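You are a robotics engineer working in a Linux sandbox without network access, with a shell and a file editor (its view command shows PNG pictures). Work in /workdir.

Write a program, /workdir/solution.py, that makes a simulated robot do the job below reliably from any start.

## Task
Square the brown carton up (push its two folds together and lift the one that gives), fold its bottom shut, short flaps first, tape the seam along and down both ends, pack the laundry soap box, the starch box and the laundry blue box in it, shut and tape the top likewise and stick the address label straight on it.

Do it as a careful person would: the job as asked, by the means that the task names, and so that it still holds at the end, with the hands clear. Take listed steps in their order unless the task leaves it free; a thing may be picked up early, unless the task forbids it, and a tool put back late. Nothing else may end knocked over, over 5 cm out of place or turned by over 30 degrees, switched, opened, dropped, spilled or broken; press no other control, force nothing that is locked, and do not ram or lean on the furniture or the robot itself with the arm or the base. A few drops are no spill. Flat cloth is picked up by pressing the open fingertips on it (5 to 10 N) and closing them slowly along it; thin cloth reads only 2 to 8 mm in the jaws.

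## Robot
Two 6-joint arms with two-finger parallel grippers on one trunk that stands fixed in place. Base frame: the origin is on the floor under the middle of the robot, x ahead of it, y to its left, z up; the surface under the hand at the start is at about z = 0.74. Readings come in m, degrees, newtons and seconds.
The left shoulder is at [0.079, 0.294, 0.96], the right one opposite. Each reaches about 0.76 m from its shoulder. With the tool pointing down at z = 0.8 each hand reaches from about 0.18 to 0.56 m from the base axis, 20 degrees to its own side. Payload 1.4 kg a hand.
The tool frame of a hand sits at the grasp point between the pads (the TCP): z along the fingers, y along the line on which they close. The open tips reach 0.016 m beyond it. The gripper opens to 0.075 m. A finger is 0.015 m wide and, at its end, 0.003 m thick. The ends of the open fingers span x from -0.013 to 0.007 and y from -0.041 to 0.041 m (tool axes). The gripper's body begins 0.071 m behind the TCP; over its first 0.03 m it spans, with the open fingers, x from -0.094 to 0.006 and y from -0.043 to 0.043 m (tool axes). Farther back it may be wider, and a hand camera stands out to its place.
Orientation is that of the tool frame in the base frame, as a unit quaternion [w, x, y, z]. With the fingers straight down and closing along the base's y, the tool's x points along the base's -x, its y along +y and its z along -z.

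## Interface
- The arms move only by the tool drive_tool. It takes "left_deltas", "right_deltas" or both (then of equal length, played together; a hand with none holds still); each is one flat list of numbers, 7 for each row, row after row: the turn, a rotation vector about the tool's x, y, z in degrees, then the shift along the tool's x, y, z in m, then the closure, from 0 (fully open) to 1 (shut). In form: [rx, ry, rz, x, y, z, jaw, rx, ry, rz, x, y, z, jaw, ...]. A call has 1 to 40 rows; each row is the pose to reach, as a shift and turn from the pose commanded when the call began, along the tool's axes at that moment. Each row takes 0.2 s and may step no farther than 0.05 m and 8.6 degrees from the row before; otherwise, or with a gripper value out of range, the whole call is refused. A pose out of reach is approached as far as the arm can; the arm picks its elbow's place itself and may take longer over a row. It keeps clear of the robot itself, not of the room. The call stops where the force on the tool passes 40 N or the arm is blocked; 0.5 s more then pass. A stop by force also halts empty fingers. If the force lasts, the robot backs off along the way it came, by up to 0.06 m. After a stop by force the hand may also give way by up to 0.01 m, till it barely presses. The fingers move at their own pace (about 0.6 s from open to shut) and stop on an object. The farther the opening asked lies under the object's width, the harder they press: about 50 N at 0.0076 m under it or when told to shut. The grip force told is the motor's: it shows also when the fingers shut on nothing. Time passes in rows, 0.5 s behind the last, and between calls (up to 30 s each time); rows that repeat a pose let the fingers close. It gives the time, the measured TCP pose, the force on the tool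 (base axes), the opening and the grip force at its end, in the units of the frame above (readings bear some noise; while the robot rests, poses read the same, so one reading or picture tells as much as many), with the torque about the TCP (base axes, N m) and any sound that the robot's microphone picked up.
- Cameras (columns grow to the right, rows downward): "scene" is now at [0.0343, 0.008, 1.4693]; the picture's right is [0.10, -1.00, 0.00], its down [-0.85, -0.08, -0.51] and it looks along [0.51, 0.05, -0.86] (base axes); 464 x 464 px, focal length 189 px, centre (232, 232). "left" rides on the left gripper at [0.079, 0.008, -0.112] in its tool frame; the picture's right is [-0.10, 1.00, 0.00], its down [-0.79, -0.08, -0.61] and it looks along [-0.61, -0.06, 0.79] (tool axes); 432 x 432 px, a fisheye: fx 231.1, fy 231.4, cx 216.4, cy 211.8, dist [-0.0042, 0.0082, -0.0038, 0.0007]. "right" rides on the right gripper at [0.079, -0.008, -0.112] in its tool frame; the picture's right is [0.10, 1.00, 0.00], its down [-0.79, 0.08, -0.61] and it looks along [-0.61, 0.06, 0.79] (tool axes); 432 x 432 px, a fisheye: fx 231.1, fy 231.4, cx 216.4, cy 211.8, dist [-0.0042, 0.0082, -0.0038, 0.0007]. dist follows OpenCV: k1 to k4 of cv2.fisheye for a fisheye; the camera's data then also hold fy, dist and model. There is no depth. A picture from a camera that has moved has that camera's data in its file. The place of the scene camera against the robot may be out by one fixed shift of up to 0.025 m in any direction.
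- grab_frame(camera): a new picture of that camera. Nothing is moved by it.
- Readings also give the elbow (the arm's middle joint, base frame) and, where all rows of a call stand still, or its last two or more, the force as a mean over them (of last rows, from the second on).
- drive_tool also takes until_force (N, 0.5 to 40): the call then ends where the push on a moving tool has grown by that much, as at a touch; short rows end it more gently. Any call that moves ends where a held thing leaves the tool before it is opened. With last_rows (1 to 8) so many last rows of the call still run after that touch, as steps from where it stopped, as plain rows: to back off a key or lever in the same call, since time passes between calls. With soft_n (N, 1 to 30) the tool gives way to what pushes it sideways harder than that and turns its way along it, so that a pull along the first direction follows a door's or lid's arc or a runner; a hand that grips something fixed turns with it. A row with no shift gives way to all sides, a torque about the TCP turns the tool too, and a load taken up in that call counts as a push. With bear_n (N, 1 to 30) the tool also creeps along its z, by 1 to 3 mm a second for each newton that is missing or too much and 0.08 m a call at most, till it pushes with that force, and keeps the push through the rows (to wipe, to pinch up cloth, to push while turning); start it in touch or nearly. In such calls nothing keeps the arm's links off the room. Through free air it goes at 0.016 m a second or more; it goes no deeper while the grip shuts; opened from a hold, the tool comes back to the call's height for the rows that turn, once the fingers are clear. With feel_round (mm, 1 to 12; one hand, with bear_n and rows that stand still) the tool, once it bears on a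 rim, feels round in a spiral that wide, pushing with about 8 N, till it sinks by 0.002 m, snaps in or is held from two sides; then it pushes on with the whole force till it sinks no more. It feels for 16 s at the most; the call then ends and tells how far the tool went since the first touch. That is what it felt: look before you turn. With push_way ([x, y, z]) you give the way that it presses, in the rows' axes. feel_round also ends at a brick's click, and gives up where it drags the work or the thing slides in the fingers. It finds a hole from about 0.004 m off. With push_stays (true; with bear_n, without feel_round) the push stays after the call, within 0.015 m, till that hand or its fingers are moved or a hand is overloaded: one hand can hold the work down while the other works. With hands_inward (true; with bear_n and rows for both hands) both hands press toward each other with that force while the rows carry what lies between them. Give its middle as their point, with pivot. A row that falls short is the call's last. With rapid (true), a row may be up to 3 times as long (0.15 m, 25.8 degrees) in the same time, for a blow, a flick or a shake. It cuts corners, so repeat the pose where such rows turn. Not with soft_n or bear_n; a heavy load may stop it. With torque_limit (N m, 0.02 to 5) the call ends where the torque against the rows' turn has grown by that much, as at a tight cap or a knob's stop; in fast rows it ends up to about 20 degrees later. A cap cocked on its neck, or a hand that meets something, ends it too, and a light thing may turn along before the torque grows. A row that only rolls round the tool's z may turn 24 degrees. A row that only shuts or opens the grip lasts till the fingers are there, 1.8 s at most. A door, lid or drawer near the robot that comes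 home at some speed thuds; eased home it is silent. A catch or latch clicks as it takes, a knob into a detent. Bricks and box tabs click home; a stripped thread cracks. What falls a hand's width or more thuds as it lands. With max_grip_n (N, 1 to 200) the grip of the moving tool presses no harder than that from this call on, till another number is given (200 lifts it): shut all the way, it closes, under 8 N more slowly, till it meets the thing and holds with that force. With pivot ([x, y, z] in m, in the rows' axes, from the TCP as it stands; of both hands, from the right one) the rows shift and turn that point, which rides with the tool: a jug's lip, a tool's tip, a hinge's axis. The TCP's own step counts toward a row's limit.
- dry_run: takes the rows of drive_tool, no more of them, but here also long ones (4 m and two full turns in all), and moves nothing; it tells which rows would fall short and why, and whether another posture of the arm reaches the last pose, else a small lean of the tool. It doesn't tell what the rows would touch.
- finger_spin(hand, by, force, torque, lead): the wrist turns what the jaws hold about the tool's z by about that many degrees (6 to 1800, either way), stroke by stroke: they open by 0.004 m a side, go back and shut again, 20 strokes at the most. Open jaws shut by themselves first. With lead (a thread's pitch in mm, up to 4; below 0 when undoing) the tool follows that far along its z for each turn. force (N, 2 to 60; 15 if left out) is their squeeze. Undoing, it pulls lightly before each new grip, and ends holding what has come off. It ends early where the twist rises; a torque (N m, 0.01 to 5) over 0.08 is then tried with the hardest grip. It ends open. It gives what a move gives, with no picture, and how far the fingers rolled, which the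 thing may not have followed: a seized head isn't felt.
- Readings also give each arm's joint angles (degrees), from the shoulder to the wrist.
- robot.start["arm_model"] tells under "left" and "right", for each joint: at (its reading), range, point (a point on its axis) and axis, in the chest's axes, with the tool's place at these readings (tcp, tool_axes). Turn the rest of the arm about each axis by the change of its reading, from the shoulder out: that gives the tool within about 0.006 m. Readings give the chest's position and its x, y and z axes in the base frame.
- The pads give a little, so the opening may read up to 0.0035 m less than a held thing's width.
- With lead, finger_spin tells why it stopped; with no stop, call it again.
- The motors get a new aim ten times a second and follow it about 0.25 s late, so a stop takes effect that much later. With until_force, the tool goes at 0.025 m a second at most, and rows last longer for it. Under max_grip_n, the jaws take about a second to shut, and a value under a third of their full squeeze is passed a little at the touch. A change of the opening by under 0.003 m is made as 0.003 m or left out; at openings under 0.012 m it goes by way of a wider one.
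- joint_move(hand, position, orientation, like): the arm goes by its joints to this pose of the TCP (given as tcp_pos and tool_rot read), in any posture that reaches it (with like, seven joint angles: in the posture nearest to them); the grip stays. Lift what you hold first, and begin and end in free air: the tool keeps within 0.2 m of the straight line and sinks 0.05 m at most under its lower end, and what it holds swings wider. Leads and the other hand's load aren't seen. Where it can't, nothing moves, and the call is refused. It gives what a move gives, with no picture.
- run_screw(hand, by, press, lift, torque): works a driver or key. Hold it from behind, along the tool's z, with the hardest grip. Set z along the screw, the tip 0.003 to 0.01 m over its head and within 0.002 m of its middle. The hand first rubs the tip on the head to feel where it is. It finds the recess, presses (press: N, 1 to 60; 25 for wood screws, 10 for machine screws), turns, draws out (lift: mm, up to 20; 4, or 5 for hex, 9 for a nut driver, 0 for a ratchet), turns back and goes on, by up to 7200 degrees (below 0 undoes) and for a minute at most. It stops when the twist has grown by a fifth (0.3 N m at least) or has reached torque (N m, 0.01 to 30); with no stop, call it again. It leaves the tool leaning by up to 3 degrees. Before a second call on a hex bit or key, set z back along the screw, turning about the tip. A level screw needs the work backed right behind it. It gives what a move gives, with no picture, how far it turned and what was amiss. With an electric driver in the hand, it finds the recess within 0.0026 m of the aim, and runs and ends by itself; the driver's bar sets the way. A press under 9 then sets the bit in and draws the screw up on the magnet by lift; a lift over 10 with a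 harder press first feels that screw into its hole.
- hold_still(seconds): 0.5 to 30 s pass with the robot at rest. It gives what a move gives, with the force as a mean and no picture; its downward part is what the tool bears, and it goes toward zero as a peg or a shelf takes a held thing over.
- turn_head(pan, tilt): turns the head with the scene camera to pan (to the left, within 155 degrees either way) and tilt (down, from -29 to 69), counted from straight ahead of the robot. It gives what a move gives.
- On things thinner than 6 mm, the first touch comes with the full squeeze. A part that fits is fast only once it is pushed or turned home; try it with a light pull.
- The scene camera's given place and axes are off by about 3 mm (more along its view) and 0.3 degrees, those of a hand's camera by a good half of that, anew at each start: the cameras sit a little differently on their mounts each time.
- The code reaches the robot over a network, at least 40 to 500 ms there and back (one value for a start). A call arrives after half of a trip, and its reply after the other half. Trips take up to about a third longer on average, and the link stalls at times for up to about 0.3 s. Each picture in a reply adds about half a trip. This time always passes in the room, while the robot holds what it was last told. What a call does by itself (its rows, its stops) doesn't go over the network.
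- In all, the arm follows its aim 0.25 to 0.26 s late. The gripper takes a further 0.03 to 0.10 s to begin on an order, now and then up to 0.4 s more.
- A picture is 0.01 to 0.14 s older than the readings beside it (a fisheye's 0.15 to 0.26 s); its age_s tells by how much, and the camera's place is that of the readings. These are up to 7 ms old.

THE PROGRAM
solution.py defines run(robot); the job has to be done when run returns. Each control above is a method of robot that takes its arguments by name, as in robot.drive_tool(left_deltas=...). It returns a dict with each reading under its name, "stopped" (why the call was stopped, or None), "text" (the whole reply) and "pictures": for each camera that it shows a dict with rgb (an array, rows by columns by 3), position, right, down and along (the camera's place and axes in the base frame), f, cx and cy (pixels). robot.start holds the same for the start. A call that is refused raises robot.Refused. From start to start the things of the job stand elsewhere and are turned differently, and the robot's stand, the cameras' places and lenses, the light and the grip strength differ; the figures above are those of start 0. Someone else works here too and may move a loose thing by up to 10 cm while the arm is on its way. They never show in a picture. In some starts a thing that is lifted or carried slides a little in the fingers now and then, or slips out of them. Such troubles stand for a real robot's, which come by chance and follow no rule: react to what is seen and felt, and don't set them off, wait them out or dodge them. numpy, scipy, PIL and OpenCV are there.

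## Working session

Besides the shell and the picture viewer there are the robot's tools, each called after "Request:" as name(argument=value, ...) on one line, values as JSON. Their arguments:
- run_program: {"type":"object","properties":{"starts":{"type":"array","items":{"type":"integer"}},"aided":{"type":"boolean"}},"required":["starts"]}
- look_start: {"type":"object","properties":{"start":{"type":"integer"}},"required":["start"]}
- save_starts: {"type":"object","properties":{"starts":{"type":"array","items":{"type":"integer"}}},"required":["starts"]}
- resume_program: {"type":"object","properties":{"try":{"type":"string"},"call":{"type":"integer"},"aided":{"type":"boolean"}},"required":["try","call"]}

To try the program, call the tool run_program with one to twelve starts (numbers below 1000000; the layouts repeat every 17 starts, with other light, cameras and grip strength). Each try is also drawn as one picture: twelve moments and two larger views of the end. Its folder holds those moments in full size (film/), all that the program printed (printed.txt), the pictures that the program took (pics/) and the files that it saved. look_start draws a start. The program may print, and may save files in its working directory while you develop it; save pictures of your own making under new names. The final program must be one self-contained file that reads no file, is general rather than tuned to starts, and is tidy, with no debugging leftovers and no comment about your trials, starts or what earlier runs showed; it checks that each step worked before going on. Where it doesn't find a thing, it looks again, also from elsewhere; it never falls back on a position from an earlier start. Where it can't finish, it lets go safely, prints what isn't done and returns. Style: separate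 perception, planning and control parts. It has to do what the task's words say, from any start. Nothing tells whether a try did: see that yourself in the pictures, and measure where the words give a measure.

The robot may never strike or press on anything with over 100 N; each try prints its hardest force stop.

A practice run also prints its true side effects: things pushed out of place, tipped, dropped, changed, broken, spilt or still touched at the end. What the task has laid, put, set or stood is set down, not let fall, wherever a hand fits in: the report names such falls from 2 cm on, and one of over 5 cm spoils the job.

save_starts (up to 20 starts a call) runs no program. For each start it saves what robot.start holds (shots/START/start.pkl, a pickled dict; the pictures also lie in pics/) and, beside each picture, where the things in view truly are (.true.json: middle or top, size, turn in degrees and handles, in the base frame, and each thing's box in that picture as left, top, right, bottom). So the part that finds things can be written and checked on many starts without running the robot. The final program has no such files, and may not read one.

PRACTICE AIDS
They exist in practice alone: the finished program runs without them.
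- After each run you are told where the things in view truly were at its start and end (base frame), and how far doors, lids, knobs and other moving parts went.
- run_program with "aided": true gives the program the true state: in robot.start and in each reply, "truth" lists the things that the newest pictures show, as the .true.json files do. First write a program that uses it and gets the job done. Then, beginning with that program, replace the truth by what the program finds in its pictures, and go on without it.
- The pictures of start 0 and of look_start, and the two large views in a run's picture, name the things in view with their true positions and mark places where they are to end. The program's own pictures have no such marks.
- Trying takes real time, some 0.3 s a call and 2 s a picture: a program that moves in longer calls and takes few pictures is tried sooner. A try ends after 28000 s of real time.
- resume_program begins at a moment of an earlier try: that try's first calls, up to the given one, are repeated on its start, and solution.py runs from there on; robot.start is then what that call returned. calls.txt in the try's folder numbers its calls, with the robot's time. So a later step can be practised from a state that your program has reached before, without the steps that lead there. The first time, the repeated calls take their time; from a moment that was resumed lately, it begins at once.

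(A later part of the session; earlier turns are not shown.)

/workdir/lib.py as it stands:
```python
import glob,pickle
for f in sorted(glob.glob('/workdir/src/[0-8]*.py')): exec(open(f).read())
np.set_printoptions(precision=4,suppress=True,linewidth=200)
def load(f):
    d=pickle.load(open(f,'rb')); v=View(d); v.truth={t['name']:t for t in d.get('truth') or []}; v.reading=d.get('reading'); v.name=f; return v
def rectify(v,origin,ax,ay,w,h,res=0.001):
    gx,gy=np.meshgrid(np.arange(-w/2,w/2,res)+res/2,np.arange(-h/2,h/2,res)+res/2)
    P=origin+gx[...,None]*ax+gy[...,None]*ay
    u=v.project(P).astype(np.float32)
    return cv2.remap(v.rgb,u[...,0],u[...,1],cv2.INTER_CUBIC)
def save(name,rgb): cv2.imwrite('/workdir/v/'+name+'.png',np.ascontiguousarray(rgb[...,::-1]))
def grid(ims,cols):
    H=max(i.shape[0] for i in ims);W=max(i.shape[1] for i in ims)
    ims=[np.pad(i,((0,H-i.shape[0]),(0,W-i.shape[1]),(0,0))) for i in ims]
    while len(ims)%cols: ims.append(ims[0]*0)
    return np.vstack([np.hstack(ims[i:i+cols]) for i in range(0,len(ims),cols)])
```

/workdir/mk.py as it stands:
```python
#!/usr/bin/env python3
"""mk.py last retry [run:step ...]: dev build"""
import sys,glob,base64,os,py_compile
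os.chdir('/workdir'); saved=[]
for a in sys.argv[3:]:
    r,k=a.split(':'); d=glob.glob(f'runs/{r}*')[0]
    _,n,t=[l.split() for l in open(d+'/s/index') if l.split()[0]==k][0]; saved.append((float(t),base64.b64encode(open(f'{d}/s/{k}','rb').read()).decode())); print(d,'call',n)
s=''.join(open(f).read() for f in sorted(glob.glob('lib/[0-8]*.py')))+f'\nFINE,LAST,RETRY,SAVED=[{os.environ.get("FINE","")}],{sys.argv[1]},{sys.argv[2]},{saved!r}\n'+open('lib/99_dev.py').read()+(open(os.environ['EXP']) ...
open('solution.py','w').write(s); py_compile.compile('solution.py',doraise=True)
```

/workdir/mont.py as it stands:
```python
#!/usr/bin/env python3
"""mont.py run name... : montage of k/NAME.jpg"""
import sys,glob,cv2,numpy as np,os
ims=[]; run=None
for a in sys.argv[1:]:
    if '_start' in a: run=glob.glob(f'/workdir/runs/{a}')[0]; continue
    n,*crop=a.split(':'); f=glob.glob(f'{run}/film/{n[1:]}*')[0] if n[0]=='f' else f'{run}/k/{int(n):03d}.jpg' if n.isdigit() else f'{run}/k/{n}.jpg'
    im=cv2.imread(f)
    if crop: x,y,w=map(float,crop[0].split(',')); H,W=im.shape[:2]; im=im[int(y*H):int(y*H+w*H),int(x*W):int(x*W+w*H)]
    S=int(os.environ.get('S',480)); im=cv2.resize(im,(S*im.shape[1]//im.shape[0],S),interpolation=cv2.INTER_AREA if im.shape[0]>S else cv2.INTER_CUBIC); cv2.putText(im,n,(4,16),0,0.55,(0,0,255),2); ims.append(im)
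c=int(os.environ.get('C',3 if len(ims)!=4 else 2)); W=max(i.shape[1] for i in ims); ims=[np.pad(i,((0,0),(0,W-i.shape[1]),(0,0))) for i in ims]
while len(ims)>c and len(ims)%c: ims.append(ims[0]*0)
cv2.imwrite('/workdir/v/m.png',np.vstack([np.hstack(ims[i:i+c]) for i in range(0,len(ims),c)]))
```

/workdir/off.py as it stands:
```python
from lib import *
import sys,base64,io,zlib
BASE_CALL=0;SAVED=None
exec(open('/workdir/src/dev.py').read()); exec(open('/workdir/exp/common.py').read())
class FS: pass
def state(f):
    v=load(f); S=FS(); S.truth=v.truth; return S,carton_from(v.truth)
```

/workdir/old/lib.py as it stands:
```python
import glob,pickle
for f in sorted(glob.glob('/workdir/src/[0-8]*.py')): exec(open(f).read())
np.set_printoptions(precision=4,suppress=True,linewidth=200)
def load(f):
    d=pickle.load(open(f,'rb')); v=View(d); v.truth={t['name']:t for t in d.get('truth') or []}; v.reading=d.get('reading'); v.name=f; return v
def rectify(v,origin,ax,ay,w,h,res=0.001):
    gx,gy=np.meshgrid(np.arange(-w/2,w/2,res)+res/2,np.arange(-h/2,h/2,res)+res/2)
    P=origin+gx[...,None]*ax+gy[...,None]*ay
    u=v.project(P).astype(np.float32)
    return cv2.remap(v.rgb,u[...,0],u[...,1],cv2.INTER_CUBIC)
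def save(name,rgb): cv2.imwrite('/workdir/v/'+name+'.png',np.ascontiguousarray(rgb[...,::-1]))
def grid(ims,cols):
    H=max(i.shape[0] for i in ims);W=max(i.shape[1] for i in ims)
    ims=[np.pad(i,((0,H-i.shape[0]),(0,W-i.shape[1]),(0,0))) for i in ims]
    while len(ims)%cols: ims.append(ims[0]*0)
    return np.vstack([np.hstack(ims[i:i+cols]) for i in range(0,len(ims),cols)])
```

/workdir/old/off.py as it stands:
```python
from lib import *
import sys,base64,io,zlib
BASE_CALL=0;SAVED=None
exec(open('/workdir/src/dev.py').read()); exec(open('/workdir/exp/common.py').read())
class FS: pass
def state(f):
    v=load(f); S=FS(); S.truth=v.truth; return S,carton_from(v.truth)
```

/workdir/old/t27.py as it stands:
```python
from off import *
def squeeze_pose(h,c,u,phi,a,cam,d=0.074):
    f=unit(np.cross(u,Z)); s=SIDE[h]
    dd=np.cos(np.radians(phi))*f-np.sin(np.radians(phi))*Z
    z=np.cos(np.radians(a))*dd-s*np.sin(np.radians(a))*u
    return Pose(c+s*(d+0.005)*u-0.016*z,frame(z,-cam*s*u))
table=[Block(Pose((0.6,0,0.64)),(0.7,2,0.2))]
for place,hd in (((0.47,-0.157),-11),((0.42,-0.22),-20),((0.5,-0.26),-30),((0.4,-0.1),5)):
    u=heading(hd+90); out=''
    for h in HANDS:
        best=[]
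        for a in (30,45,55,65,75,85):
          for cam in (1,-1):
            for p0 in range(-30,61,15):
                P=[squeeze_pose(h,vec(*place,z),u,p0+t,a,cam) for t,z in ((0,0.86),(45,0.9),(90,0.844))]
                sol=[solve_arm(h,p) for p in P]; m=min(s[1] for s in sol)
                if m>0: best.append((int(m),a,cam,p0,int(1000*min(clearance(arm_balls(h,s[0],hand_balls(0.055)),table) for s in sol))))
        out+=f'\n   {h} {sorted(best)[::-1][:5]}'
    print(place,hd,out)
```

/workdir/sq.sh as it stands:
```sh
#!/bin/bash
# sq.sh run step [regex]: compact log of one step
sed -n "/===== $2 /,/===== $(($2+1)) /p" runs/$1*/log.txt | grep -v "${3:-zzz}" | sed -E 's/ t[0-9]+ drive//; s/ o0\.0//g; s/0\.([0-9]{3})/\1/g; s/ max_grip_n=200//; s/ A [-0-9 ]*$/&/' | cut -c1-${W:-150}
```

```bash
cd /workdir; W=170 ./sq.sh 076_start0 7 'R[0-9]* R\[.*\] $' | grep -v 'look right gun 7[0-9]' | sed -n '18,200p' | grep -v 'heard: rip$'; W=220 ./sq.sh 076_start0 8
```

```text
119 # roll 128 -40 11 | bel 129 -0 -42 | true 130 -1 -45 L 12 ax 2 -0 | fix -1 -0 -1 grip -0 -6 0
120 R5 R[492 -241 1.070 F -2 -2 -6 o21.7] @361 -192 859 y-56 t90
121 look right gun 83/0.79 [-6 4 3] carton 34/0.88 [-5 1 1] A 89 90 90 90 90 0 0 0 0
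121 # roll 116 -40 10 | bel 116 -1 -41 | true 119 -1 -44 L 10 ax 0 0 | fix -1 0 0 grip -0 -6 0
123 look right gun 83/0.78 [-6 4 4] carton 21/0.87 [-5 1 1] A 89 90 90 90 90 0 0 0 0
123 # roll 116 -12 10 | bel 116 1 -14 | true 119 1 -17 L 11 ax 1 -0 | fix -1 -0 1 grip -0 -6 0
125 look right gun 86/0.80 [-5 4 4] A 89 90 90 90 90 0 0 0 0
125 # roll 114 18 11 | bel 105 1 18 | true 106 0 16 L 10 ax 1 0 | fix 4 -1 1 grip -0 -5 0
127 look right gun 88/0.80 [-5 3 4] A 89 90 90 90 90 0 0 0 0
127 # roll 102 18 12 | bel 106 1 19 | true 107 3 17 L 12 ax -0 -1 | fix 1 -1 0 grip -0 -5 0
129 look right gun 88/0.79 [-6 2 3] A 89 90 90 90 90 0 0 0 0
129 # roll 90 16 13 | bel 93 -0 16 | true 94 0 13 L 13 ax 1 -0 | fix -0 -1 1 grip -0 -5 0
131 look right gun 88/0.80 [-5 3 3] A 89 90 90 90 90 0 0 0 0
131 # roll 85 12 13 | bel 91 1 14 | true 92 2 12 L 14 ax -0 -1 | fix -4 -1 1 grip -0 -5 0
133 look right gun 88/0.78 [-5 3 4] A 89 90 90 90 90 0 0 0 0
133 # roll 70 12 15 | bel 81 2 14 | true 81 3 12 L 17 ax -0 -1 | fix -10 -3 1 grip -0 -5 0
135 look right gun 88/0.78 [-5 3 4] A 89 90 90 90 90 0 0 0 0
135 # roll 50 12 17 | bel 60 0 14 | true 61 2 11 L 20 ax -1 -1 | fix -16 -3 1 grip -0 -5 0
137 look right gun 88/0.79 [-6 2 4] A 89 90 90 90 90 0 0 0 0
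137 # roll 25 12 19 | bel 28 -1 14 | true 30 0 12 L 22 ax 1 -0 | fix -18 -2 1 grip -0 -5 0
138 L13 L[346 -078 969 F 2 -1 -1 o28.7] 
138 # plan_anchor left c5.3 azimuth=-93.9 tilt=65 (0s)
139 L10 L[423 -057 960 F -3 1 -0] 
140 L11 L[421 -059 925 F -2 0 15] T0,2,0,0
142 look right gun 88/0.79 [-7 3 4] A 89 90 90 90 90 0 0 0 0
142 # roll 0 12 25 | bel -4 -2 14 | true -3 -1 12 L 27 ax 0 -0 | fix -16 -1 1 grip -0 -5 0
144 look right gun 87/0.79 [-7 3 4] A 89 90 90 90 90 0 0 0 0
144 # roll -25 12 30 | bel -25 -2 15 | true -24 -1 11 L 32 ax -0 0 | fix -16 0 1 grip -0 -5 0
146 look right gun 87/0.80 [-7 4 3] A 89 90 90 90 90 0 0 0 0
146 # roll -48 12 35 | bel -46 -4 15 | true -43 -2 13 L 39 ax 0 0 | fix -17 3 1 grip -0 -5 0
148 look right gun 87/0.80 [-8 4 5] A 89 90 90 90 90 0 0 0 0
148 # roll -66 12 40 | bel -66 -4 16 | true -61 -3 12 L 43 ax 0 1 | fix -17 5 1 grip -0 -5 0
150 look right gun 87/0.80 [-9 5 6] A 89 90 90 90 90 0 0 0 0
150 # roll -80 12 44 | bel -81 -1 16 | true -77 0 12 L 47 ax -0 1 | fix -16 6 1 grip -0 -5 0
152 look right gun 88/0.80 [-9 5 5] A 89 90 90 90 90 0 0 0 0
152 # roll -90 12 47 | bel -93 2 16 | true -89 6 12 L 49 ax 0 0 | fix -15 5 1 grip -0 -5 -0
154 look right gun 87/0.80 [-8 5 5] A 89 90 90 90 90 0 0 0 0
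154 # roll -98 12 50 | bel -118 8 5 | true -114 10 1 L 48 ax 1 -1 | fix -3 0 1 grip -0 -5 0
156 look right gun 88/0.79 [-10 5 5] A 89 90 90 90 90 0 0 0 0
156 # roll -106 13 53 | bel -113 5 9 | true -109 9 5 L 51 ax 2 -1 | fix 1 -2 3 grip -0 -5 0
158 look right gun 88/0.80 [-9 6 5] starch 61/0.45 [-6 4 -0] A 89 90 90 90 90 0 0 0 0
158 # roll -116 10 56 | bel -113 -1 11 | true -107 2 8 L 56 ax 1 -1 | fix -1 -2 2 grip -0 -5 0
160 look right gun 88/0.80 [-9 7 5] starch 54/0.36 [-6 4 -0] A 89 90 90 90 90 0 0 0 0
160 # roll -121 0 57 | bel -119 -0 2 | true -115 3 -3 L 56 ax 1 -1 | fix -2 -2 1 grip -0 -5 0
162 look right gun 87/0.80 [-8 7 4] starch 54/0.35 [-6 4 -0] A 89 90 90 90 90 0 0 0 0
162 # roll -119 -8 57 | bel -119 1 -7 | true -113 0 -9 L 57 ax 0 -1 | fix -2 -2 -0 grip -0 -5 0
164 look right gun 87/0.80 [-7 7 4] starch 55/0.37 [-6 4 -0] A 89 90 90 90 90 0 0 0 0
164 # roll -116 -10 57 | bel -119 0 -11 | true -113 1 -14 L 56 ax 1 -1 | fix -2 -2 0 grip -0 -5 0
166 look right gun 87/0.80 [-7 7 4] starch 68/0.46 [-6 4 -0] A 89 90 90 90 90 0 0 0 0
166 # roll -116 -25 56 | bel -111 -4 -21 | true -112 1 -23 L 57 ax -2 -1 | fix -2 0 -2 grip -0 -5 0
168 look right gun 87/0.80 [-9 6 4] starch 61/0.45 [-6 4 -0] A 89 90 90 90 90 0 0 0 0
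168 # roll -116 -40 55 | bel -111 -1 -39 | true -113 4 -42 L 55 ax -1 -1 | fix -2 1 -3 grip -0 -5 0
170 look right gun 87/0.80 [-8 6 5] starch 51/0.47 [-6 4 -0] A 89 90 90 90 90 0 0 0 0
170 # roll -116 -55 53 | bel -111 -0 -55 | true -114 4 -59 L 53 ax -2 -1 | fix -2 1 -3 grip -0 -5 0
172 look right gun 88/0.80 [-8 6 5] A 89 90 90 90 90 0 0 0 0
172 # roll -116 -60 48 | bel -110 1 -61 | true -114 5 -65 L 49 ax -2 -1 | fix -2 0 -2 grip -0 -5 0
174 look right gun 88/0.80 [-8 5 5] A 89 90 90 90 90 0 0 0 0
174 # roll -117 -60 42 | bel -110 0 -61 | true -114 5 -65 L 43 ax -1 -1 | fix -2 0 -1 grip -0 -5 0
175 R4 R[313 014 1.031 F -3 5 -5 o21.7] T0,1,0,0 @371 -207 859 y-53 t90 !! heard: snap
177 L7 L[424 -058 978 F -0 1 -1] 
178 L22 L[124 525 998 F 1 2 1] 
180 look right gun 88/0.74 [-3 5 4] A 89 90 90 90 90 0 0 0 0
183 R1 R[455 -620 758 F -3 3 1 o46.9] 
185 look right gun 150/0.75 [-6 2 0] A 89 90 90 90 90 0 0 0 0
186 look scene carton 61/0.81 [-4 2 1] A 89 90 88 90 86 0 0 0 0
186 # plan_view left c0.2 azimuth=127 elevation=35 distance=0.2 roll=90 aside=0 (0s)
187 L19 L[326 -048 935 F -1 1 1] 
188 look left carton 129/0.89 [-4 -0 1] A 89 90 90 90 90 0 0 0 0
188 # plan_view right c1.7 azimuth=-72.4 elevation=35 distance=0.2 roll=180 aside=15 (0s)
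190 look right carton 89/0.85 [-4 3 1] A 89 90 90 90 90 0 0 0 0
191 L19 L[125 524 998 F 1 1 -2] 
192 # ===== 8 lay the carton over real 317
192 # ===== 8 lay the carton over real 317
192 # plan_squeeze left c4.5 inward=65 dip=45 camera=1 right c3.0 inward=35 dip=15 camera=-1 (1s)
193 L22 L[327 -047 874 F 2 -2 -2 o54.9] 
194 look left carton 95/0.83 [-4 -1 1] A 89 90 90 90 90 0 0 0 0
195 R13 R[505 -285 855 F -3 3 1 o54.9] 
196 look right carton 139/0.89 [-3 2 1] A 89 90 90 90 90 0 0 0 0
197 L3 R3 L[336 -065 881 F -1 2 2 o54.9] R[494 -268 854 F 2 -2 -1 o54.9] 
198 L2 L[337 -064 877 F -0 2 2 o54.9] 
199 L6 R6 L[344 -076 881 F -5 6 0 o54.9] R[489 -256 856 F 2 -3 1 o54.9] @373 -205 859 y-51 t90
200 L27 R27 L[438 -041 833 F -4 11 0 o54.9] R[439 -253 901 F -2 -21 30 o54.6] T2,1,-2,-17 @427 -151 856 y-91 t90
201 L9 R9 L[435 -035 823 F 4 2 -1 o54.9] R[445 -248 915 F -2 -1 5 o54.6] T2,1,-1,-3 @424 -149 859 y-87 t90 !! stopped in row 3 (right hand): the force on the tool passed its limit at 43 N (the readings are from after the
201 # FAILED Failed('a move was stopped: stopped in row 3 (right hand): the force on the tool passed its limit at 43 N (the readings are from after the stop); the commanded pose is now the measured one') 
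```

```bash
cd /workdir; ./mont.py 076_start0 188 190 196 end_scene end_left end_right
```

```text
(no output)
```

View /workdir/v/m.png

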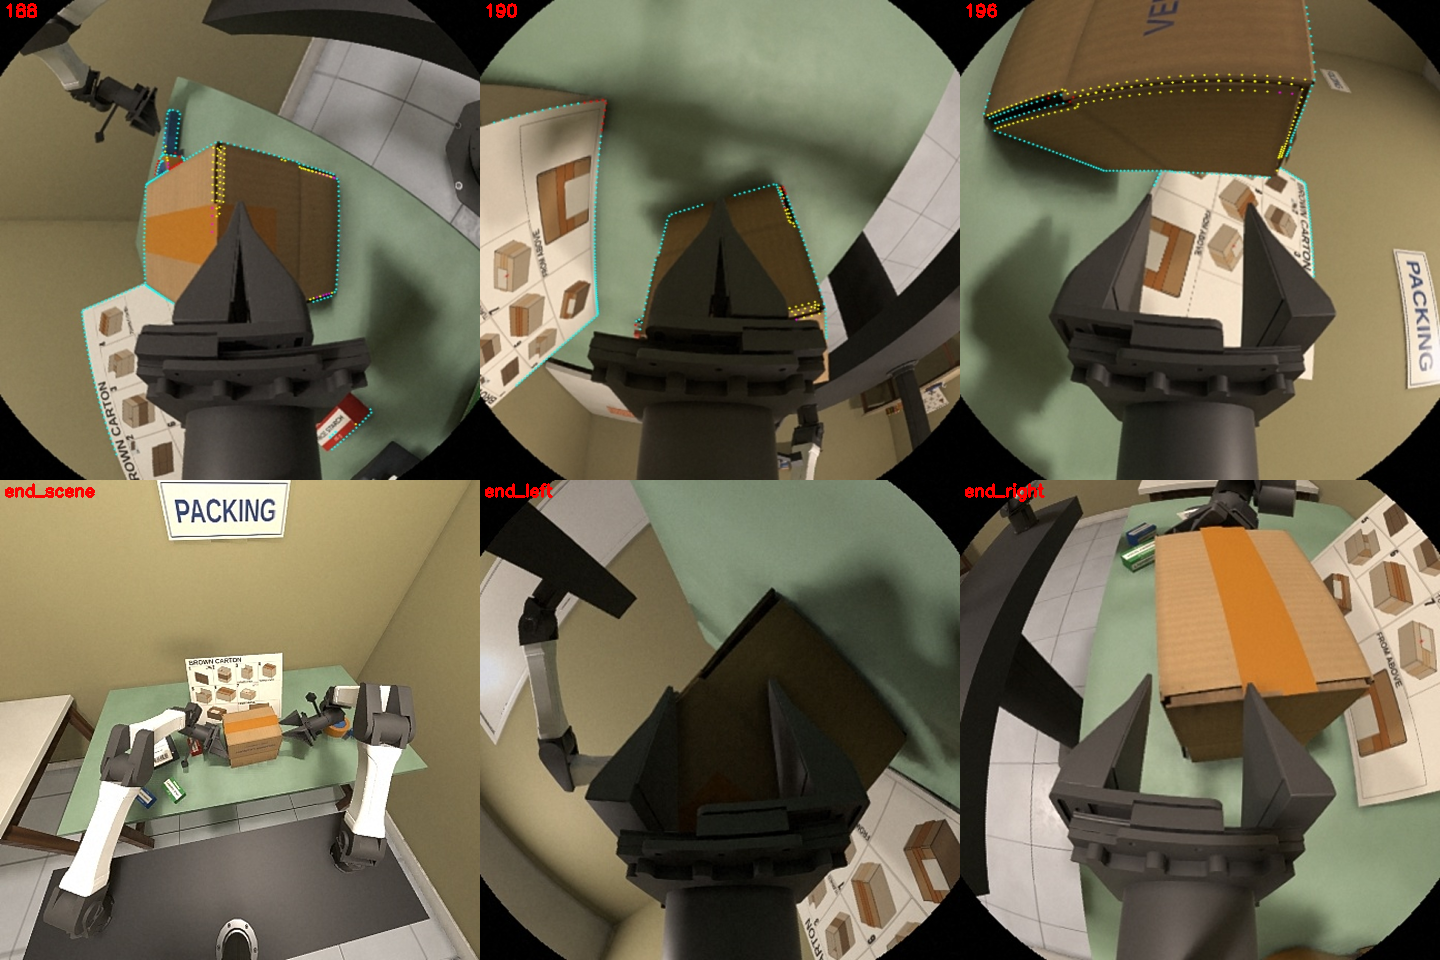

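```bash
cd /workdir; FINE=8 ./mk.py 8 0 076_start0:8; ls exp; grep -l -i squeez exp/* old/* src/* 2>/dev/null | head
```

```text
runs/076_start0 call 192
common.py
common_old.py
e1.py
e10.py
e11.py
e12.py
e13.py
e14.py
e15.py
e16.py
e17.py
e18.py
e19.py
e2.py
e20.py
e21.py
e22.py
e23.py
e24.py
e25.py
e26.py
e27.py
e28.py
e29.py
e3.py
e30.py
e31.py
e32.py
e33.py
e34.py
e35.py
e36.py
e37.py
e38.py
e39.py
e4.py
e40.py
e41.py
e42.py
e43.py
e44.py
e45.py
e46.py
e5.py
e6.py
e7.py
e8.py
e9.py
x1.py
x2.py
x3.py
exp/common.py
exp/common_old.py
old/t27.py
```

Request:
resume_program(try="076_start0", call=192, aided=true)

```text
start 0: the program ran to its end; ended at 400 s after 33 calls; force stops 1, the hardest at 42 N; side effects: order carton right is still touched; order carton left is still touched; picture: runs/077_start0/film.png
truly, at the start (base frame, m): brown carton middle [0.445, -0.088, 0.742], turned -88.0 degrees; laundry soap box middle [0.358, 0.17, 0.755], turned -145.0 degrees; brown carton inside top [0.403, -0.09, 0.813], turned -88.0 degrees; starch box middle [0.535, 0.088, 0.758], turned -168.0 degrees; laundry blue box middle [0.346, 0.267, 0.757], turned 44.0 degrees; address label middle [0.499, 0.217, 0.815], turned -71.0 degrees; brown carton left bottom flap middle [0.364, -0.061, 0.748], turned to 0.0 degrees (shut 90.0, open 0.0); label feeder middle [0.523, 0.225, 0.777], turned -71.0 degrees; brown carton front bottom flap middle [0.361, -0.092, 0.742], turned to 0.0 degrees (shut 90.0, open 0.0); brown carton left wall middle [0.444, -0.058, 0.748], turned to 2.0 degrees (shut 90.0, open 0.0); brown carton back bottom flap middle [0.366, -0.231, 0.751], turned to 0.0 degrees (shut 90.0, open 0.0); brown carton back wall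 middle [0.45, -0.228, 0.751], turned to 178.0 degrees (shut 90.0, open 0.0); brown carton left top flap middle [0.524, -0.055, 0.748], turned to 0.0 degrees (shut 90.0, open 0.0); brown carton front top flap middle [0.529, -0.085, 0.742], turned to 0.0 degrees (shut 90.0, open 0.0); brown carton back top flap middle [0.534, -0.225, 0.751], turned to 0.0 degrees (shut 90.0, open 0.0)
truly, at the end (base frame, m): brown carton middle [0.405, -0.146, 0.859], turned -88.0 degrees; laundry soap box middle [0.358, 0.17, 0.755], turned -145.0 degrees; brown carton inside top [0.477, -0.143, 0.901], turned -88.0 degrees; starch box middle [0.535, 0.088, 0.758], turned -168.0 degrees; laundry blue box middle [0.346, 0.267, 0.757], turned 44.0 degrees; address label middle [0.499, 0.217, 0.815], turned -71.0 degrees; brown carton left wall middle [0.473, -0.044, 0.859], turned to 88.0 degrees (shut 90.0, open 0.0); brown carton left top flap middle [0.473, -0.045, 0.779], turned to 1.5 degrees (shut 90.0, open 0.0); brown carton right bottom flap middle [0.481, -0.212, 0.903], turned to 89.8 degrees (shut 90.0, open 0.0); brown carton right wall middle [0.482, -0.247, 0.859], turned to 88.0 degrees (shut 90.0, open 0.0); brown carton left bottom flap middle [0.473, -0.079, 0.903], turned to 89.8 degrees (shut 90.0, open 0.0); brown carton front bottom flap middle [0.44, -0.145, 0.914], turned to 78.5 degrees (shut 90.0, open 0.0); brown carton front top flap middle [0.405, -0.146, 0.775], turned to -0.3 degrees (shut 90.0, open 0.0); brown carton back bottom flap middle [0.513, -0.146, 0.907], turned to 90.1 degrees (shut 90.0, open 0.0); brown carton right top flap middle [0.481, -0.248, 0.779], turned to -1.1 degrees (shut 90.0, open 0.0); brown carton back wall middle [0.549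, -0.145, 0.859], turned to 92.0 degrees (shut 90.0, open 0.0)
truly, parts that move: brown carton left bottom flap turns from 90 (shut) to 0 (open) degrees: 0 at the start, 0 to 90 on the way, 89.8 at the end; brown carton front bottom flap turns from 90 (shut) to 0 (open) degrees: 0 at the start, 0 to 90.4 on the way, 78.5 at the end; brown carton left wall turns from 90 (shut) to 0 (open) degrees: 2 at the start, 2 to 88.5 on the way, 88 at the end; brown carton back bottom flap turns from 90 (shut) to 0 (open) degrees: 0 at the start, 0 to 90.3 on the way, 90.1 at the end; brown carton back wall turns from 90 (shut) to 0 (open) degrees: 178 at the start, 91.5 to 178 on the way, 92 at the end; brown carton left top flap turns from 90 (shut) to 0 (open) degrees: 0 at the start, 0 to 1.5 on the way, 1.5 at the end; brown carton front top flap turns from 90 (shut) to 0 (open) degrees: 0 at the start, -10.8 to 1.4 on the way, -0.3 at the end; brown carton back top flap turns from 90 (shut) to 0 (open) degrees: 0 at the start, 0 to 19.5 on the way, 5.7 at the end
FAILED 8 lay the carton over a move was stopped: stopped in row 2 (right hand): the force on the tool passed its limit at 42 N (the readings are from after the stop); the commanded pose is now the measured one
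```

```bash
cd /workdir; W=190 ./sq.sh 077_start0 8 | tail -22; ./mont.py 077_start0 f06:0.3,0.3,0.45 f08:0.3,0.3,0.45 f09:0.3,0.3,0.45; grep -n -A22 -i 'def squeez' exp/common.py | head -60
```

```text
202 R3 R[238 -518 963 F -1 3 -1 o14.0] 
203 R3 R[358 -477 930 F -3 2 0 o28.0] 
204 R3 R[452 -396 893 F -4 3 0 o40.9] 
205 R3 R[505 -286 856 F -1 0 0 o54.6] 
206 R1 R[505 -286 855 F 0 0 0 o54.6] 
207 look right carton 137/0.87 [-3 3 1] A 89 90 90 90 90 0 0 0 0
208 L3 R3 L[334 -057 878 F -0 1 1 o54.9] R[489 -264 851 F 3 -2 -2 o54.6] T0,1,0,1
209 R2 R[489 -264 855 F -1 1 -1 o54.6] 
210 L3 R3 L[342 -069 881 F -3 3 1 o54.9] R[482 -254 854 F 2 -1 -0 o54.6] @368 -199 859 y-53 t90
211 L3 R3 L[343 -069 882 F -5 4 -0 o54.9] R[481 -253 854 F 6 -6 -2 o54.6] 
212 L3 R3 L[352 -071 901 F -2 2 -1 o54.9] R[482 -260 874 F 6 -6 -3 o54.6] @371 -202 862 y-54 t90
213 L3 R3 L[372 -060 917 F -2 6 -2 o54.9] R[462 -267 886 F 5 -7 -2 o54.6] @379 -185 864 y-63 t90
214 L3 R3 L[394 -052 921 F -2 5 2 o54.9] R[441 -271 892 F 3 -7 -1 o54.6] @379 -173 864 y-74 t90
215 L3 R3 L[415 -049 920 F -4 8 0 o54.9] R[424 -273 895 F 2 -7 -1 o54.6] @382 -165 863 y-83 t90
216 L3 R3 L[433 -048 913 F -3 6 1 o54.9] R[406 -270 895 F 2 -7 0 o54.6] B90,90,90,78 @387 -157 862 y-94 t90
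217 L3 R3 L[437 -046 901 F -2 9 0 o54.9] R[407 -267 897 F -4 -7 6 o54.9] T0,3,0,-1 @390 -155 860 y-94 t90
218 L3 R3 L[439 -043 882 F -4 11 1 o54.9] R[414 -264 899 F -4 -15 15 o54.9] T0,8,0,-4 @398 -153 859 y-94 t90
219 L3 R3 L[441 -041 859 F -5 14 1 o54.9] R[421 -261 900 F -5 -23 24 o54.6] T0,8,0,-8 @407 -151 858 y-94 t91
220 L3 R3 L[440 -038 835 F 0 17 1 o54.9] R[432 -254 899 F -4 -22 29 o54.2] T0,20,-2,-11 @408 -149 858 y-90 t91
221 L1 R1 L[440 -038 835 F -2 16 0 o54.9] R[432 -254 899 F -2 -22 29 o54.2] 
222 L3 R3 L[436 -032 826 F 5 7 -1 o54.9] R[436 -253 909 F -1 -6 7 o54.6] T2,6,-1,0 @405 -146 859 y-88 t90 !! stopped in row 2 (right hand): the force on the tool passed its limit at 42 N (th
222 # FAILED Failed('a move was stopped: stopped in row 2 (right hand): the force on the tool passed its limit at 42 N (the readings are from after the stop); the commanded pose is now the m
```

View /workdir/v/m.png

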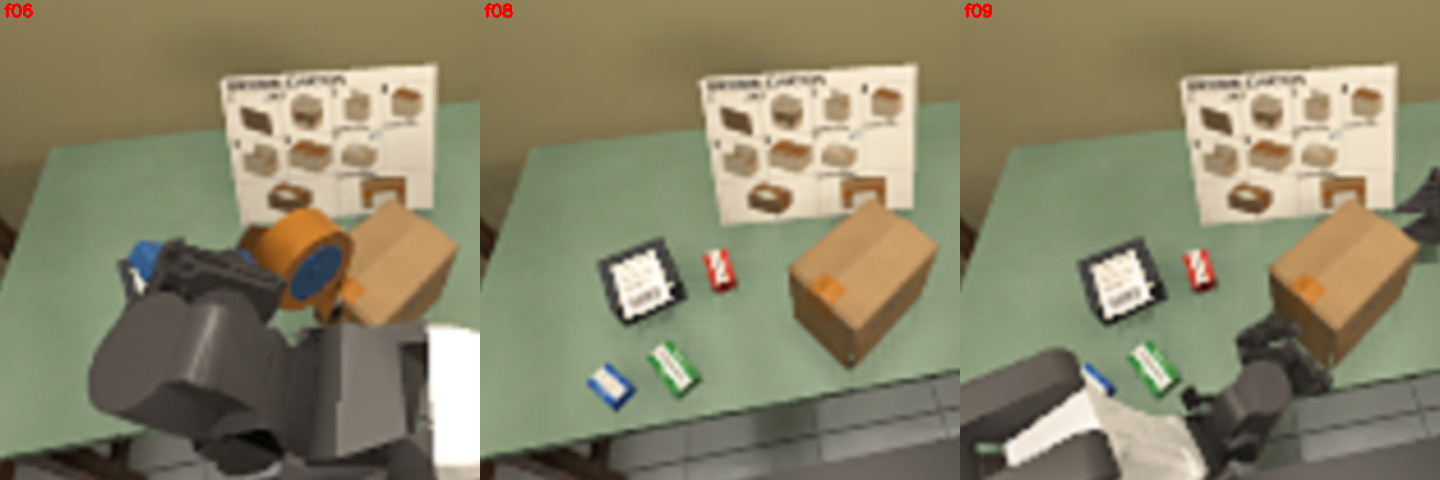

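```bash
cd /workdir; grep -l -E "0\.055" exp/e*.py old/*.py | head; grep -n -i "squeez" exp/common.py old/t27.py | head; for f in $(grep -l -E "0\.055" exp/e*.py | tail -3); do echo "== $f"; head -c 2600 $f; done
```

```text
exp/e37.py
exp/e39.py
exp/e41.py
old/t2.py
old/t26.py
old/t27.py
exp/common.py:148:    A.move(h,(pressing(h,Q(0.007,0.036),-6*Z),jaw_for(0.028)),speed=0.02,max_grip_n=25); A.wait(2); S.say('squeezed',brief(S))
old/t27.py:2:def squeeze_pose(h,c,u,phi,a,cam,d=0.074):
old/t27.py:15:                P=[squeeze_pose(h,vec(*place,z),u,p0+t,a,cam) for t,z in ((0,0.86),(45,0.9),(90,0.844))]
== exp/e37.py
def main(S,A,K):
    cal0(A); S.end='b'; C=K['C']; h='right'
    R=K['R']=Roll(S,A,seam(C,BOTTOM),K['off'])
    R.go((0.114,0.018,11,-1,0),(0.102,0.018,12,0,0),(0.09,0.016,13,0,0),(0.085,0.012,13,0,-5),(0.07,0.012,15,0,-8),(0.055,0.012,17,0,-10),(0.04,0.012,19,0,-10))
    A.look('scene'); A.look('left'); A.look('right')
== exp/e39.py
def main(S,A,K):
    cal0(A); S.end='b'; C=K['C']; h='right'; F=seam(C,BOTTOM)
    R=K['R']=Roll2(S,A,F,F.R.T@K['off'])
    R.go((0.114,0.018,11,-1,0),(0.102,0.018,12,0,0),(0.09,0.016,13,0,0),(0.085,0.012,13,0,-5),(0.07,0.012,15,0,-8),(0.055,0.012,17,0,-10),(0.04,0.012,19,0,-10),(0.025,0.012,19,0,-10))
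    A.look('left')
    G=A.pose('left'); A.move('left',G.shifted(0.02*Z),(G.shifted(0.06*Z)*Pose(-0.02*Z),OPEN),speed=0.05); A.rest('left'); see(S,A,K)
    R.go((0.0,0.012,24,0,-10),(-0.02,0.012,26,0,-10),(-0.04,0.012,28,0,-10))
    gun_view(S,A,F(vec(0.06,0,0)),90,45,0.15); see(S,A,K)
== exp/e41.py
def main(S,A,K):
    cal0(A); S.end='b'; C=K['C']; h='right'; F=seam(C,BOTTOM)
    R=K['R']=Roll3(S,A,F,0*Z); R.sync(-0.092,0.012,35,-2,-8)
    gun=carried(A.pose('right'),GUN_BALLS); at=F(vec(0.02,0.03,0)); B=room(S,['blue tape gun'])
    _,P,info=anchor_pose('left',at,B,np.vstack([A.balls('right'),gun])); S.say(info)
    A.travel('left',P.shifted(0.03*Z),B+C.blocks()+[Block(Pose(b[:3]),[1.6*b[3]]*3) for b in gun],SHUT); A.rest('left')
    A.move('left',P,pressing('left',P,-14*Z),speed=0.04); see(S,A,K)
    R.go((-0.096,0.012,42,-2,-4,'x'),(-0.098,0.012,48,-2,-1,'x'),(-0.106,0.014,53,-2,0,'xz'),(-0.118,0.012,56,-2,0,'xz'),(-0.122,0.0,57,-1,-1,'xz'),(-0.12,-0.008,57,0,-2,'xz'),(-0.116,-0.01,57,3,-2,'z'),(-0.116,-0.025,56,4,-2,'z'),(-0.116,-0.04,55,4,-2,'z'),(-0.116,-0.055,53,4,-2,'z'))
    see(S,A,K)
    R.go((-0.116,-0.06,48,4,-1,'z'),(-0.117,-0.06,42,5,0,'z'),(-0.12,-0.06,36,6,0,'z'),(-0.123,-0.06,30,6,0,'z'))
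    see(S,A,K)
```

```bash
cd /workdir; for f in exp/e4[2-6].py; do echo "== $f"; head -c 1700 $f; done; for r in $(grep -l "lay\|flip" runs/0[45]*/solution.py | tail -0); do echo $r; done; ls runs | tr '\n' ' '
```

```text
== exp/e42.py
def main(S,A,K):
    cal0(A); S.end='b'; C=K['C']; R=K['R']
    R.go((-0.135,-0.045,42,0,0,'xz'),(-0.14,0.0,35,0,0,'xz'),(-0.13,0.06,25,0,0,'xz'))
    A.move('left',A.pose('left').shifted(0.05*Z)); A.rest('left'); C=see(S,A,K); park(S,A,'left')
    put_gun(S,A,K); F=seam(C,BOTTOM)
    view_with(S,A,'right',F(vec(0.104,0,-0.03)),-50,40,0.15)
    park(S,A,'right'); view_with(S,A,'left',F(vec(-0.104,0,-0.03)),150,35,0.2)
    park(S,A,'left'); see(S,A,K)
== exp/e43.py
def main(S,A,K):
    cal0(A); t=S.truth['address label']; c=vec(*t['centre']); S.say(t,S.truth['label feeder'])
    view_with(S,A,'left',c,t['yaw']-90,25,0.2)
    view_with(S,A,'left',c-0.02*Z,t['yaw']-160,12,0.2)
    view_with(S,A,'left',c,t['yaw']-90,70,0.2)
    view_with(S,A,'right',vec(0.70,-0.13,0.85),200,35,0.25) if 0 else None
    view_with(S,A,'left',vec(0.70,-0.05,0.84),150,35,0.22)
    park(S,A,'left')
== exp/e44.py
def main(S,A,K):
    cal0(A); h='left'; C=K['C']; t=S.truth['address label']; L=Pose(t['centre'],rot(Z,t['yaw']))
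    P=L*label_grip(0,13,-1); Q=P.shifted(-0.04*L.R[:,1]); lab=lambda: {k:v for k,v in S.truth['address label'].items() if k!='name'}
    A.travel(h,Q,room(S,['address label'])+C.blocks(),jaw_for(0.026)); settle(A,h,Q); A.look(h)
    A.shift(h,P.p-Q.p,speed=0.04); settle(A,h,P); A.look(h); A.grip(h,SHUT); A.look(h); S.say(lab(),A.opening(h))
    G=A.goal(h)
    for d in (vec(0,-0.005,0.01),vec(0,-0.02,0.03),vec(0,-0.05,0.06),vec(0,-0.03,0.14)):
        A.move(h,G.shifted(L.R@d),speed=0.03); A.look('scene'); S.say(d,lab(),A.force(h))
    A.look(h); view_with(S,A,'right',vec(*S.truth['address label']['centre']),-90,20,0.25)
== exp/e45.py
def main(S,A,K):
    cal0(A); h='left'; C=K['C']; F=seam(C,BOTTOM); lab=lambda: (F.inv()(S.truth['address label']['centre']).round(3),[S.truth['address label'][k] for k in ('yaw','tilt','foot_top_z')])
    L=F*Pose((0,0.028,0.003),rot(Z,-90)); P=L*label_grip(0,15,-1); u=F.R[:,0]; S.say(reach_margin(h,P,P.shifted(0.06*Z)),yaw_of(u))
    view_with(S,A,'right',F(vec(-0.02,0,0.02)),-100,25,0.26)
    Q=P.shifted(0.07*Z+0.008*u)
    A.travel(h,Q,room(S,['address label'])+C.blocks()); settle(A,h,Q); off=A.goal(h).p-Q.p; A.look('right'); S.say(lab())
    for d in (0.045*Z+0.007*u,0.025*Z+0.003*u,0.008*Z,-0.002*Z):
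        A.move(h,P.shifted(d+off),speed=0.03); A.look('right'); S.say(d,lab(),F.inv()(A.pose(h)(0.012*Z)),A.reading.get('text','')[-30:])
    A.move(h,(P.shifted(off+0.005*Z),jaw_for(0.014)),speed=0.01); A.wait(0.7); A.look('right'); S.say('open',lab())
    A.shift(h,-0.03*u,speed=0.03); A.look('right'); S.say('back',lab())
    A.shift(h,-0.02*u+0.05*Z,speed=0.05); A.look('right'); S.say('up',lab(),S.where())
== exp/e46.py
def main(S,A,K):
    base=[Block(Pose((0.6,0,0.7)),(0.9,2,0.28)),Block(Pose((0,0,1.0)),(0.1,0.1,1.2)),Block(Pose((0,0,0.7)),(0.33,0.8,0.32))]
    home=lambda h: A.travel(h,Pose((0.25,0.42*SIDE[h],1.0),DOWN),base,OPEN)
    for h in sorted(HANDS,key=lambda h:-SIDE[h]*A.pose(h).p[1]): home(h)
    A.reading=S.turn_head(pan=-10,tilt=50); A.look('scene'); A.look('left'); A.look('right')
    T=dict(S.truth); B=base+[Block(Pose(t['centre'],rot(Z,t['yaw'])),t['size']) for n,t in T.items() if 'leaflet' in n]
    c=vec(*T['brown carton']['centre']); u=heading(T['brown carton']['yaw'])
    for h,targets in (('left',[c-0.05*u,T['laundry soap box']['centre'],T['address label']['centre']]),('right',[c+0.2*u,T['blue tape gun']['centre']])):
        for t in targets:
            t=vec(*t); az=yaw_of(t-arm_base(h))
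            for f in (10,20,30,40,50):
                P=Pose(t+0.14*Z+0.02*heading(az),level(az,f))
                if reach_margin(h,P)>6:
                    try: A.travel(h,P,B,OPEN); A.look(h)
                    except StepFailed as e: S.say(e)
                    break
        A.look('scene'); home(h)
002_start12 003_start12 004_start12 005_start0 006_start0 006_start12 006_start9 007_start0 008_start0 009_start0 010_start0 011_start0 012_start0 013_start0 014_start0 015_start0 016_start0 017_start0 018_start0 019_start0 020_start0 021_start0 022_start0 023_start0 024_start0 025_start0 026_start0 027_start0 028_start0 029_start0 030_start0 031_start0 032_start0 033_start0 034_start0 035_start0 036_start0 037_start0 038_start0 039_start0 040_start0 041_start0 042_start0 043_start0 044_start0 045_start0 046_start0 047_start0 048_start0 049_start0 050_start0 051_start0 052_start0 053_start0 054_start0 055_start0 056_start0 057_start0 058_start0 059_start0 060_start0 060_start1 060_start10 060_start11 060_start2 060_start3 060_start4 060_start5 060_start6 060_start7 060_start8 060_start9 061_start0 061_start12 061_start14 061_start9 062_start14 063_start14 064_start14 065_start0 066_start14 067_start0 068_start0 068_start12 068_start14 068_start9 069_start0 069_start12 069_start14 069_start9 070_start12 071_start0 072_start0 072_start11 072_start3 072_start5 073_start0 074_start0 075_start0 076_start0 077_start0 
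```

```bash
cd /workdir; cat old/t27.py | head -c 1500; echo; grep -n "squeeze_pose" exp/*.py old/*.py | cut -c1-140 | head; f=$(grep -l "squeeze_pose" exp/e*.py | tail -1); echo $f; cat $f | head -c 2500
```

```text
from off import *
def squeeze_pose(h,c,u,phi,a,cam,d=0.074):
    f=unit(np.cross(u,Z)); s=SIDE[h]
    dd=np.cos(np.radians(phi))*f-np.sin(np.radians(phi))*Z
    z=np.cos(np.radians(a))*dd-s*np.sin(np.radians(a))*u
    return Pose(c+s*(d+0.005)*u-0.016*z,frame(z,-cam*s*u))
table=[Block(Pose((0.6,0,0.64)),(0.7,2,0.2))]
for place,hd in (((0.47,-0.157),-11),((0.42,-0.22),-20),((0.5,-0.26),-30),((0.4,-0.1),5)):
    u=heading(hd+90); out=''
    for h in HANDS:
        best=[]
        for a in (30,45,55,65,75,85):
          for cam in (1,-1):
            for p0 in range(-30,61,15):
                P=[squeeze_pose(h,vec(*place,z),u,p0+t,a,cam) for t,z in ((0,0.86),(45,0.9),(90,0.844))]
                sol=[solve_arm(h,p) for p in P]; m=min(s[1] for s in sol)
                if m>0: best.append((int(m),a,cam,p0,int(1000*min(clearance(arm_balls(h,s[0],hand_balls(0.055)),table) for s in sol))))
        out+=f'\n   {h} {sorted(best)[::-1][:5]}'
    print(place,hd,out)

old/t27.py:2:def squeeze_pose(h,c,u,phi,a,cam,d=0.074):
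old/t27.py:15:                P=[squeeze_pose(h,vec(*place,z),u,p0+t,a,cam) for t,z in ((0,0.86),(45,0.9),(90,0.844))]
```

```bash
cd /workdir; grep -l -i "def main" exp/e*.py | xargs grep -n -i -E "resting|rot\(u,|inward|flip" | cut -c1-260 | head -12; grep -n -E "^def " exp/common.py | cut -c1-110 | tail -32
```

```text
125:def others(C,end,wall): return [b for b,k in zip(C.blocks(),[0]*4+list(C.flaps)) if k!=(end,wall) and not 
126:def judge(h,P,B,balls):
129:def brief(S): return ' '.join(x for x in S.angles().split() if S.end+'f' in x or 'lw' in x)+' '+S.where()[
130:def straddle_pose(C,end,wall,cam,skew,along,u,depth):
132:def plan_straddle(C,end,wall,blocks,hands=HANDS):
141:def overbend(S,A,K,end,wall,hands=HANDS):
150:def relocate(S,A,K,end,place,head,h='right'):
155:def plan_hold(C,end,wall,hand,blocks,others):
168:def viewpoint(h,target,az,el,dist,blocks,others=None):
186:def stroke_pose(C,end,wall,a,side,along,lap=0.024,flat=40,cam=0):
191:def plan_stroke(C,end,wall,blocks,last,hands=HANDS,flat=40):
201:def stroke(S,A,K,end,wall,steps=((0,10,20,30,41,52),(62,72),(80,90),(100,112),(124,)),hands=HANDS,err=0*Z,
212:def long_pose(C,end,wall,a,fore,lean,along=0,rho=0.055,off=0):
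217:def close_long(S,A,K,end,steps=((0,8),(16,),(24,),(32,),(45,),(60,75),(90,)),extra=0):
232:def settle(A,h,P,tol=0.001):
238:def press_pose(C,end,wall,z,inset=0.036,lean=10):
241:def push_long(S,A,K,h,end,wall,steps,down=2,rho=0.06):
252:def end_pinch(C,end,wall,a,skew,cam=-1,rho=0.05,inset=0.022,toward=heading(130)):
258:def shut_long(S,A,K,end):
276:def gun_view(S,A,target,az,el,dist=0.17):
280:def fold_by_end(S,A,K,end,wall,last=82,down=4,goal=None):
295:def seam(C,end):
299:def pincer(C,end,a,along,fore,rho=0.058,up=0):
303:def hold_seam(S,A,K,end,along=-0.055):
314:def gun_true(S,A):
330:def gun_truth(t,G):
350:def anchor_pose(h,at,blocks,others):
359:def loaded(hand,pose,*loads):
374:def put_gun(S,A,K):
378:def view_with(S,A,h,target,az,el,dist=0.17):
382:def park(S,A,h,jaw=OPEN): A.travel(h,Pose((0.25,0.42*SIDE[h],1.0),DOWN),room(S)+S.keep['C'].blocks(),jaw)
383:def label_grip(yaw,tilt,s):
```

```bash
cd /workdir; grep -l hands_inward runs/*/solution.py exp/*.py old/*.py 2>/dev/null | head; grep -l "squeeze_pose" runs/*/solution.py | head -5; r=$(grep -l "squeeze_pose" runs/*/solution.py | tail -1); echo $r; sed -n '/^def squeeze_pose/,$p' $r | head -c 3000
```

```text
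(no output)
```

```bash
cd /workdir; grep -l -E "t(1[0-9]|[0-9]|17[0-9]|180)\b" runs/0[0-5]*/log.txt 2>/dev/null | head -3 >/dev/null; for r in runs/0[0-5]*; do if grep -q -i -E "squeez" $r/solution.py $r/log.txt 2>/dev/null; then echo -n "$(basename $r) "; fi; done; echo; ls old src | tr '\n' ' '; grep -n -i "squeez" src/* lib.py dev.py 2>/dev/null | cut -c1-200 | head
```

```text
034_start0 035_start0 036_start0 037_start0 038_start0 039_start0 040_start0 041_start0 042_start0 043_start0 044_start0 045_start0 046_start0 047_start0 048_start0 049_start0 050_start0 051_start0 052_start0 053_start0 054_start0 055_start0 056_start0 057_start0 058_start0 059_start0 
old: chk.py exp fake.py go.sh kin_fit.py lib.py mk.sh off.py src t1.py t10.py t11.py t12.py t13.py t14.py t15.py t16.py t17.py t18.py t19.py t2.py t20.py t21.py t22.py t23.py t24.py t25.py t26.py t27.py t28.py t29.py t3.py t4.py t5.py t6.py t7.py t8.py t9.py t_kin.py up.py z.py  src: 10_geometry.py 12_things.py 15_view.py 20_control.py 30_planning.py dev.py 
```

```bash
cd /workdir; ls old/exp old/src | tr '\n' ' '; grep -rn -i -E "0\.055|squeez|inward" old/exp old/src 2>/dev/null | cut -c1-330 | head -14
```

```text
old/exp: common.py common_old.py e1.py e10.py e11.py e12.py e13.py e14.py e15.py e16.py e17.py e18.py e19.py e2.py e20.py e21.py e22.py e23.py e24.py e25.py e26.py e27.py e28.py e29.py e3.py e30.py e31.py e32.py e33.py e34.py e35.py e36.py e37.py e38.py e39.py e4.py e40.py e41.py e42.py e43.py e44.py e45.py e46.py e5.py e6.py e7.py e8.py e9.py  old/src: 10_geometry.py 12_things.py 15_view.py 20_control.py 30_planning.py dev.py old/exp/common.py:13:def turn(S,A,c0,u,h0,h1,c1=None,F=7,off=0*Z,par=None,opening=0.055):
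old/exp/common.py:148:    A.move(h,(pressing(h,Q(0.007,0.036),-6*Z),jaw_for(0.028)),speed=0.02,max_grip_n=25); A.wait(2); S.say('squeezed',brief(S))
old/exp/common.py:212:def long_pose(C,end,wall,a,fore,lean,along=0,rho=0.055,off=0):
old/exp/common.py:223:        Q,at,n=long_pose(C,end,W[h],a,*par[h][1:]); return pressing(h,Q,n*(crease_moment(W[h],a)/0.055+extra),at)
old/exp/common.py:303:def hold_seam(S,A,K,end,along=-0.055):
old/exp/common_old.py:13:def turn(S,A,c0,u,h0,h1,c1=None,F=7,off=0*Z,par=None,opening=0.055):
old/exp/common_old.py:248:    A.move(h,(pressing(h,Q(0.007,0.036),-6*Z),jaw_for(0.028)),speed=0.02,max_grip_n=25); A.wait(2); S.say('squeezed',brief(S))
old/exp/e41.py:8:    R.go((-0.096,0.012,42,-2,-4,'x'),(-0.098,0.012,48,-2,-1,'x'),(-0.106,0.014,53,-2,0,'xz'),(-0.118,0.012,56,-2,0,'xz'),(-0.122,0.0,57,-1,-1,'xz'),(-0.12,-0.008,57,0,-2,'xz'),(-0.116,-0.01,57,3,-2,'z'),(-0.116,-0.025,56,4,-2,'z'),(-0.116,-0.04,55,4,-2,'z'),(-0.116,-0.055,53,4,-2,'z'))
old/exp/e39.py:4:    R.go((0.114,0.018,11,-1,0),(0.102,0.018,12,0,0),(0.09,0.016,13,0,0),(0.085,0.012,13,0,-5),(0.07,0.012,15,0,-8),(0.055,0.012,17,0,-10),(0.04,0.012,19,0,-10),(0.025,0.012,19,0,-10))
old/exp/e37.py:4:    R.go((0.114,0.018,11,-1,0),(0.102,0.018,12,0,0),(0.09,0.016,13,0,0),(0.085,0.012,13,0,-5),(0.07,0.012,15,0,-8),(0.055,0.012,17,0,-10),(0.04,0.012,19,0,-10))
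old/src/30_planning.py:31:             [[*wrist + 0.072 * outward, 0.055], [*wrist + 0.04 * outward, 0.045], [*(wrist + knuckle) / 2 + 0.04 * outward, 0.045]]]
```

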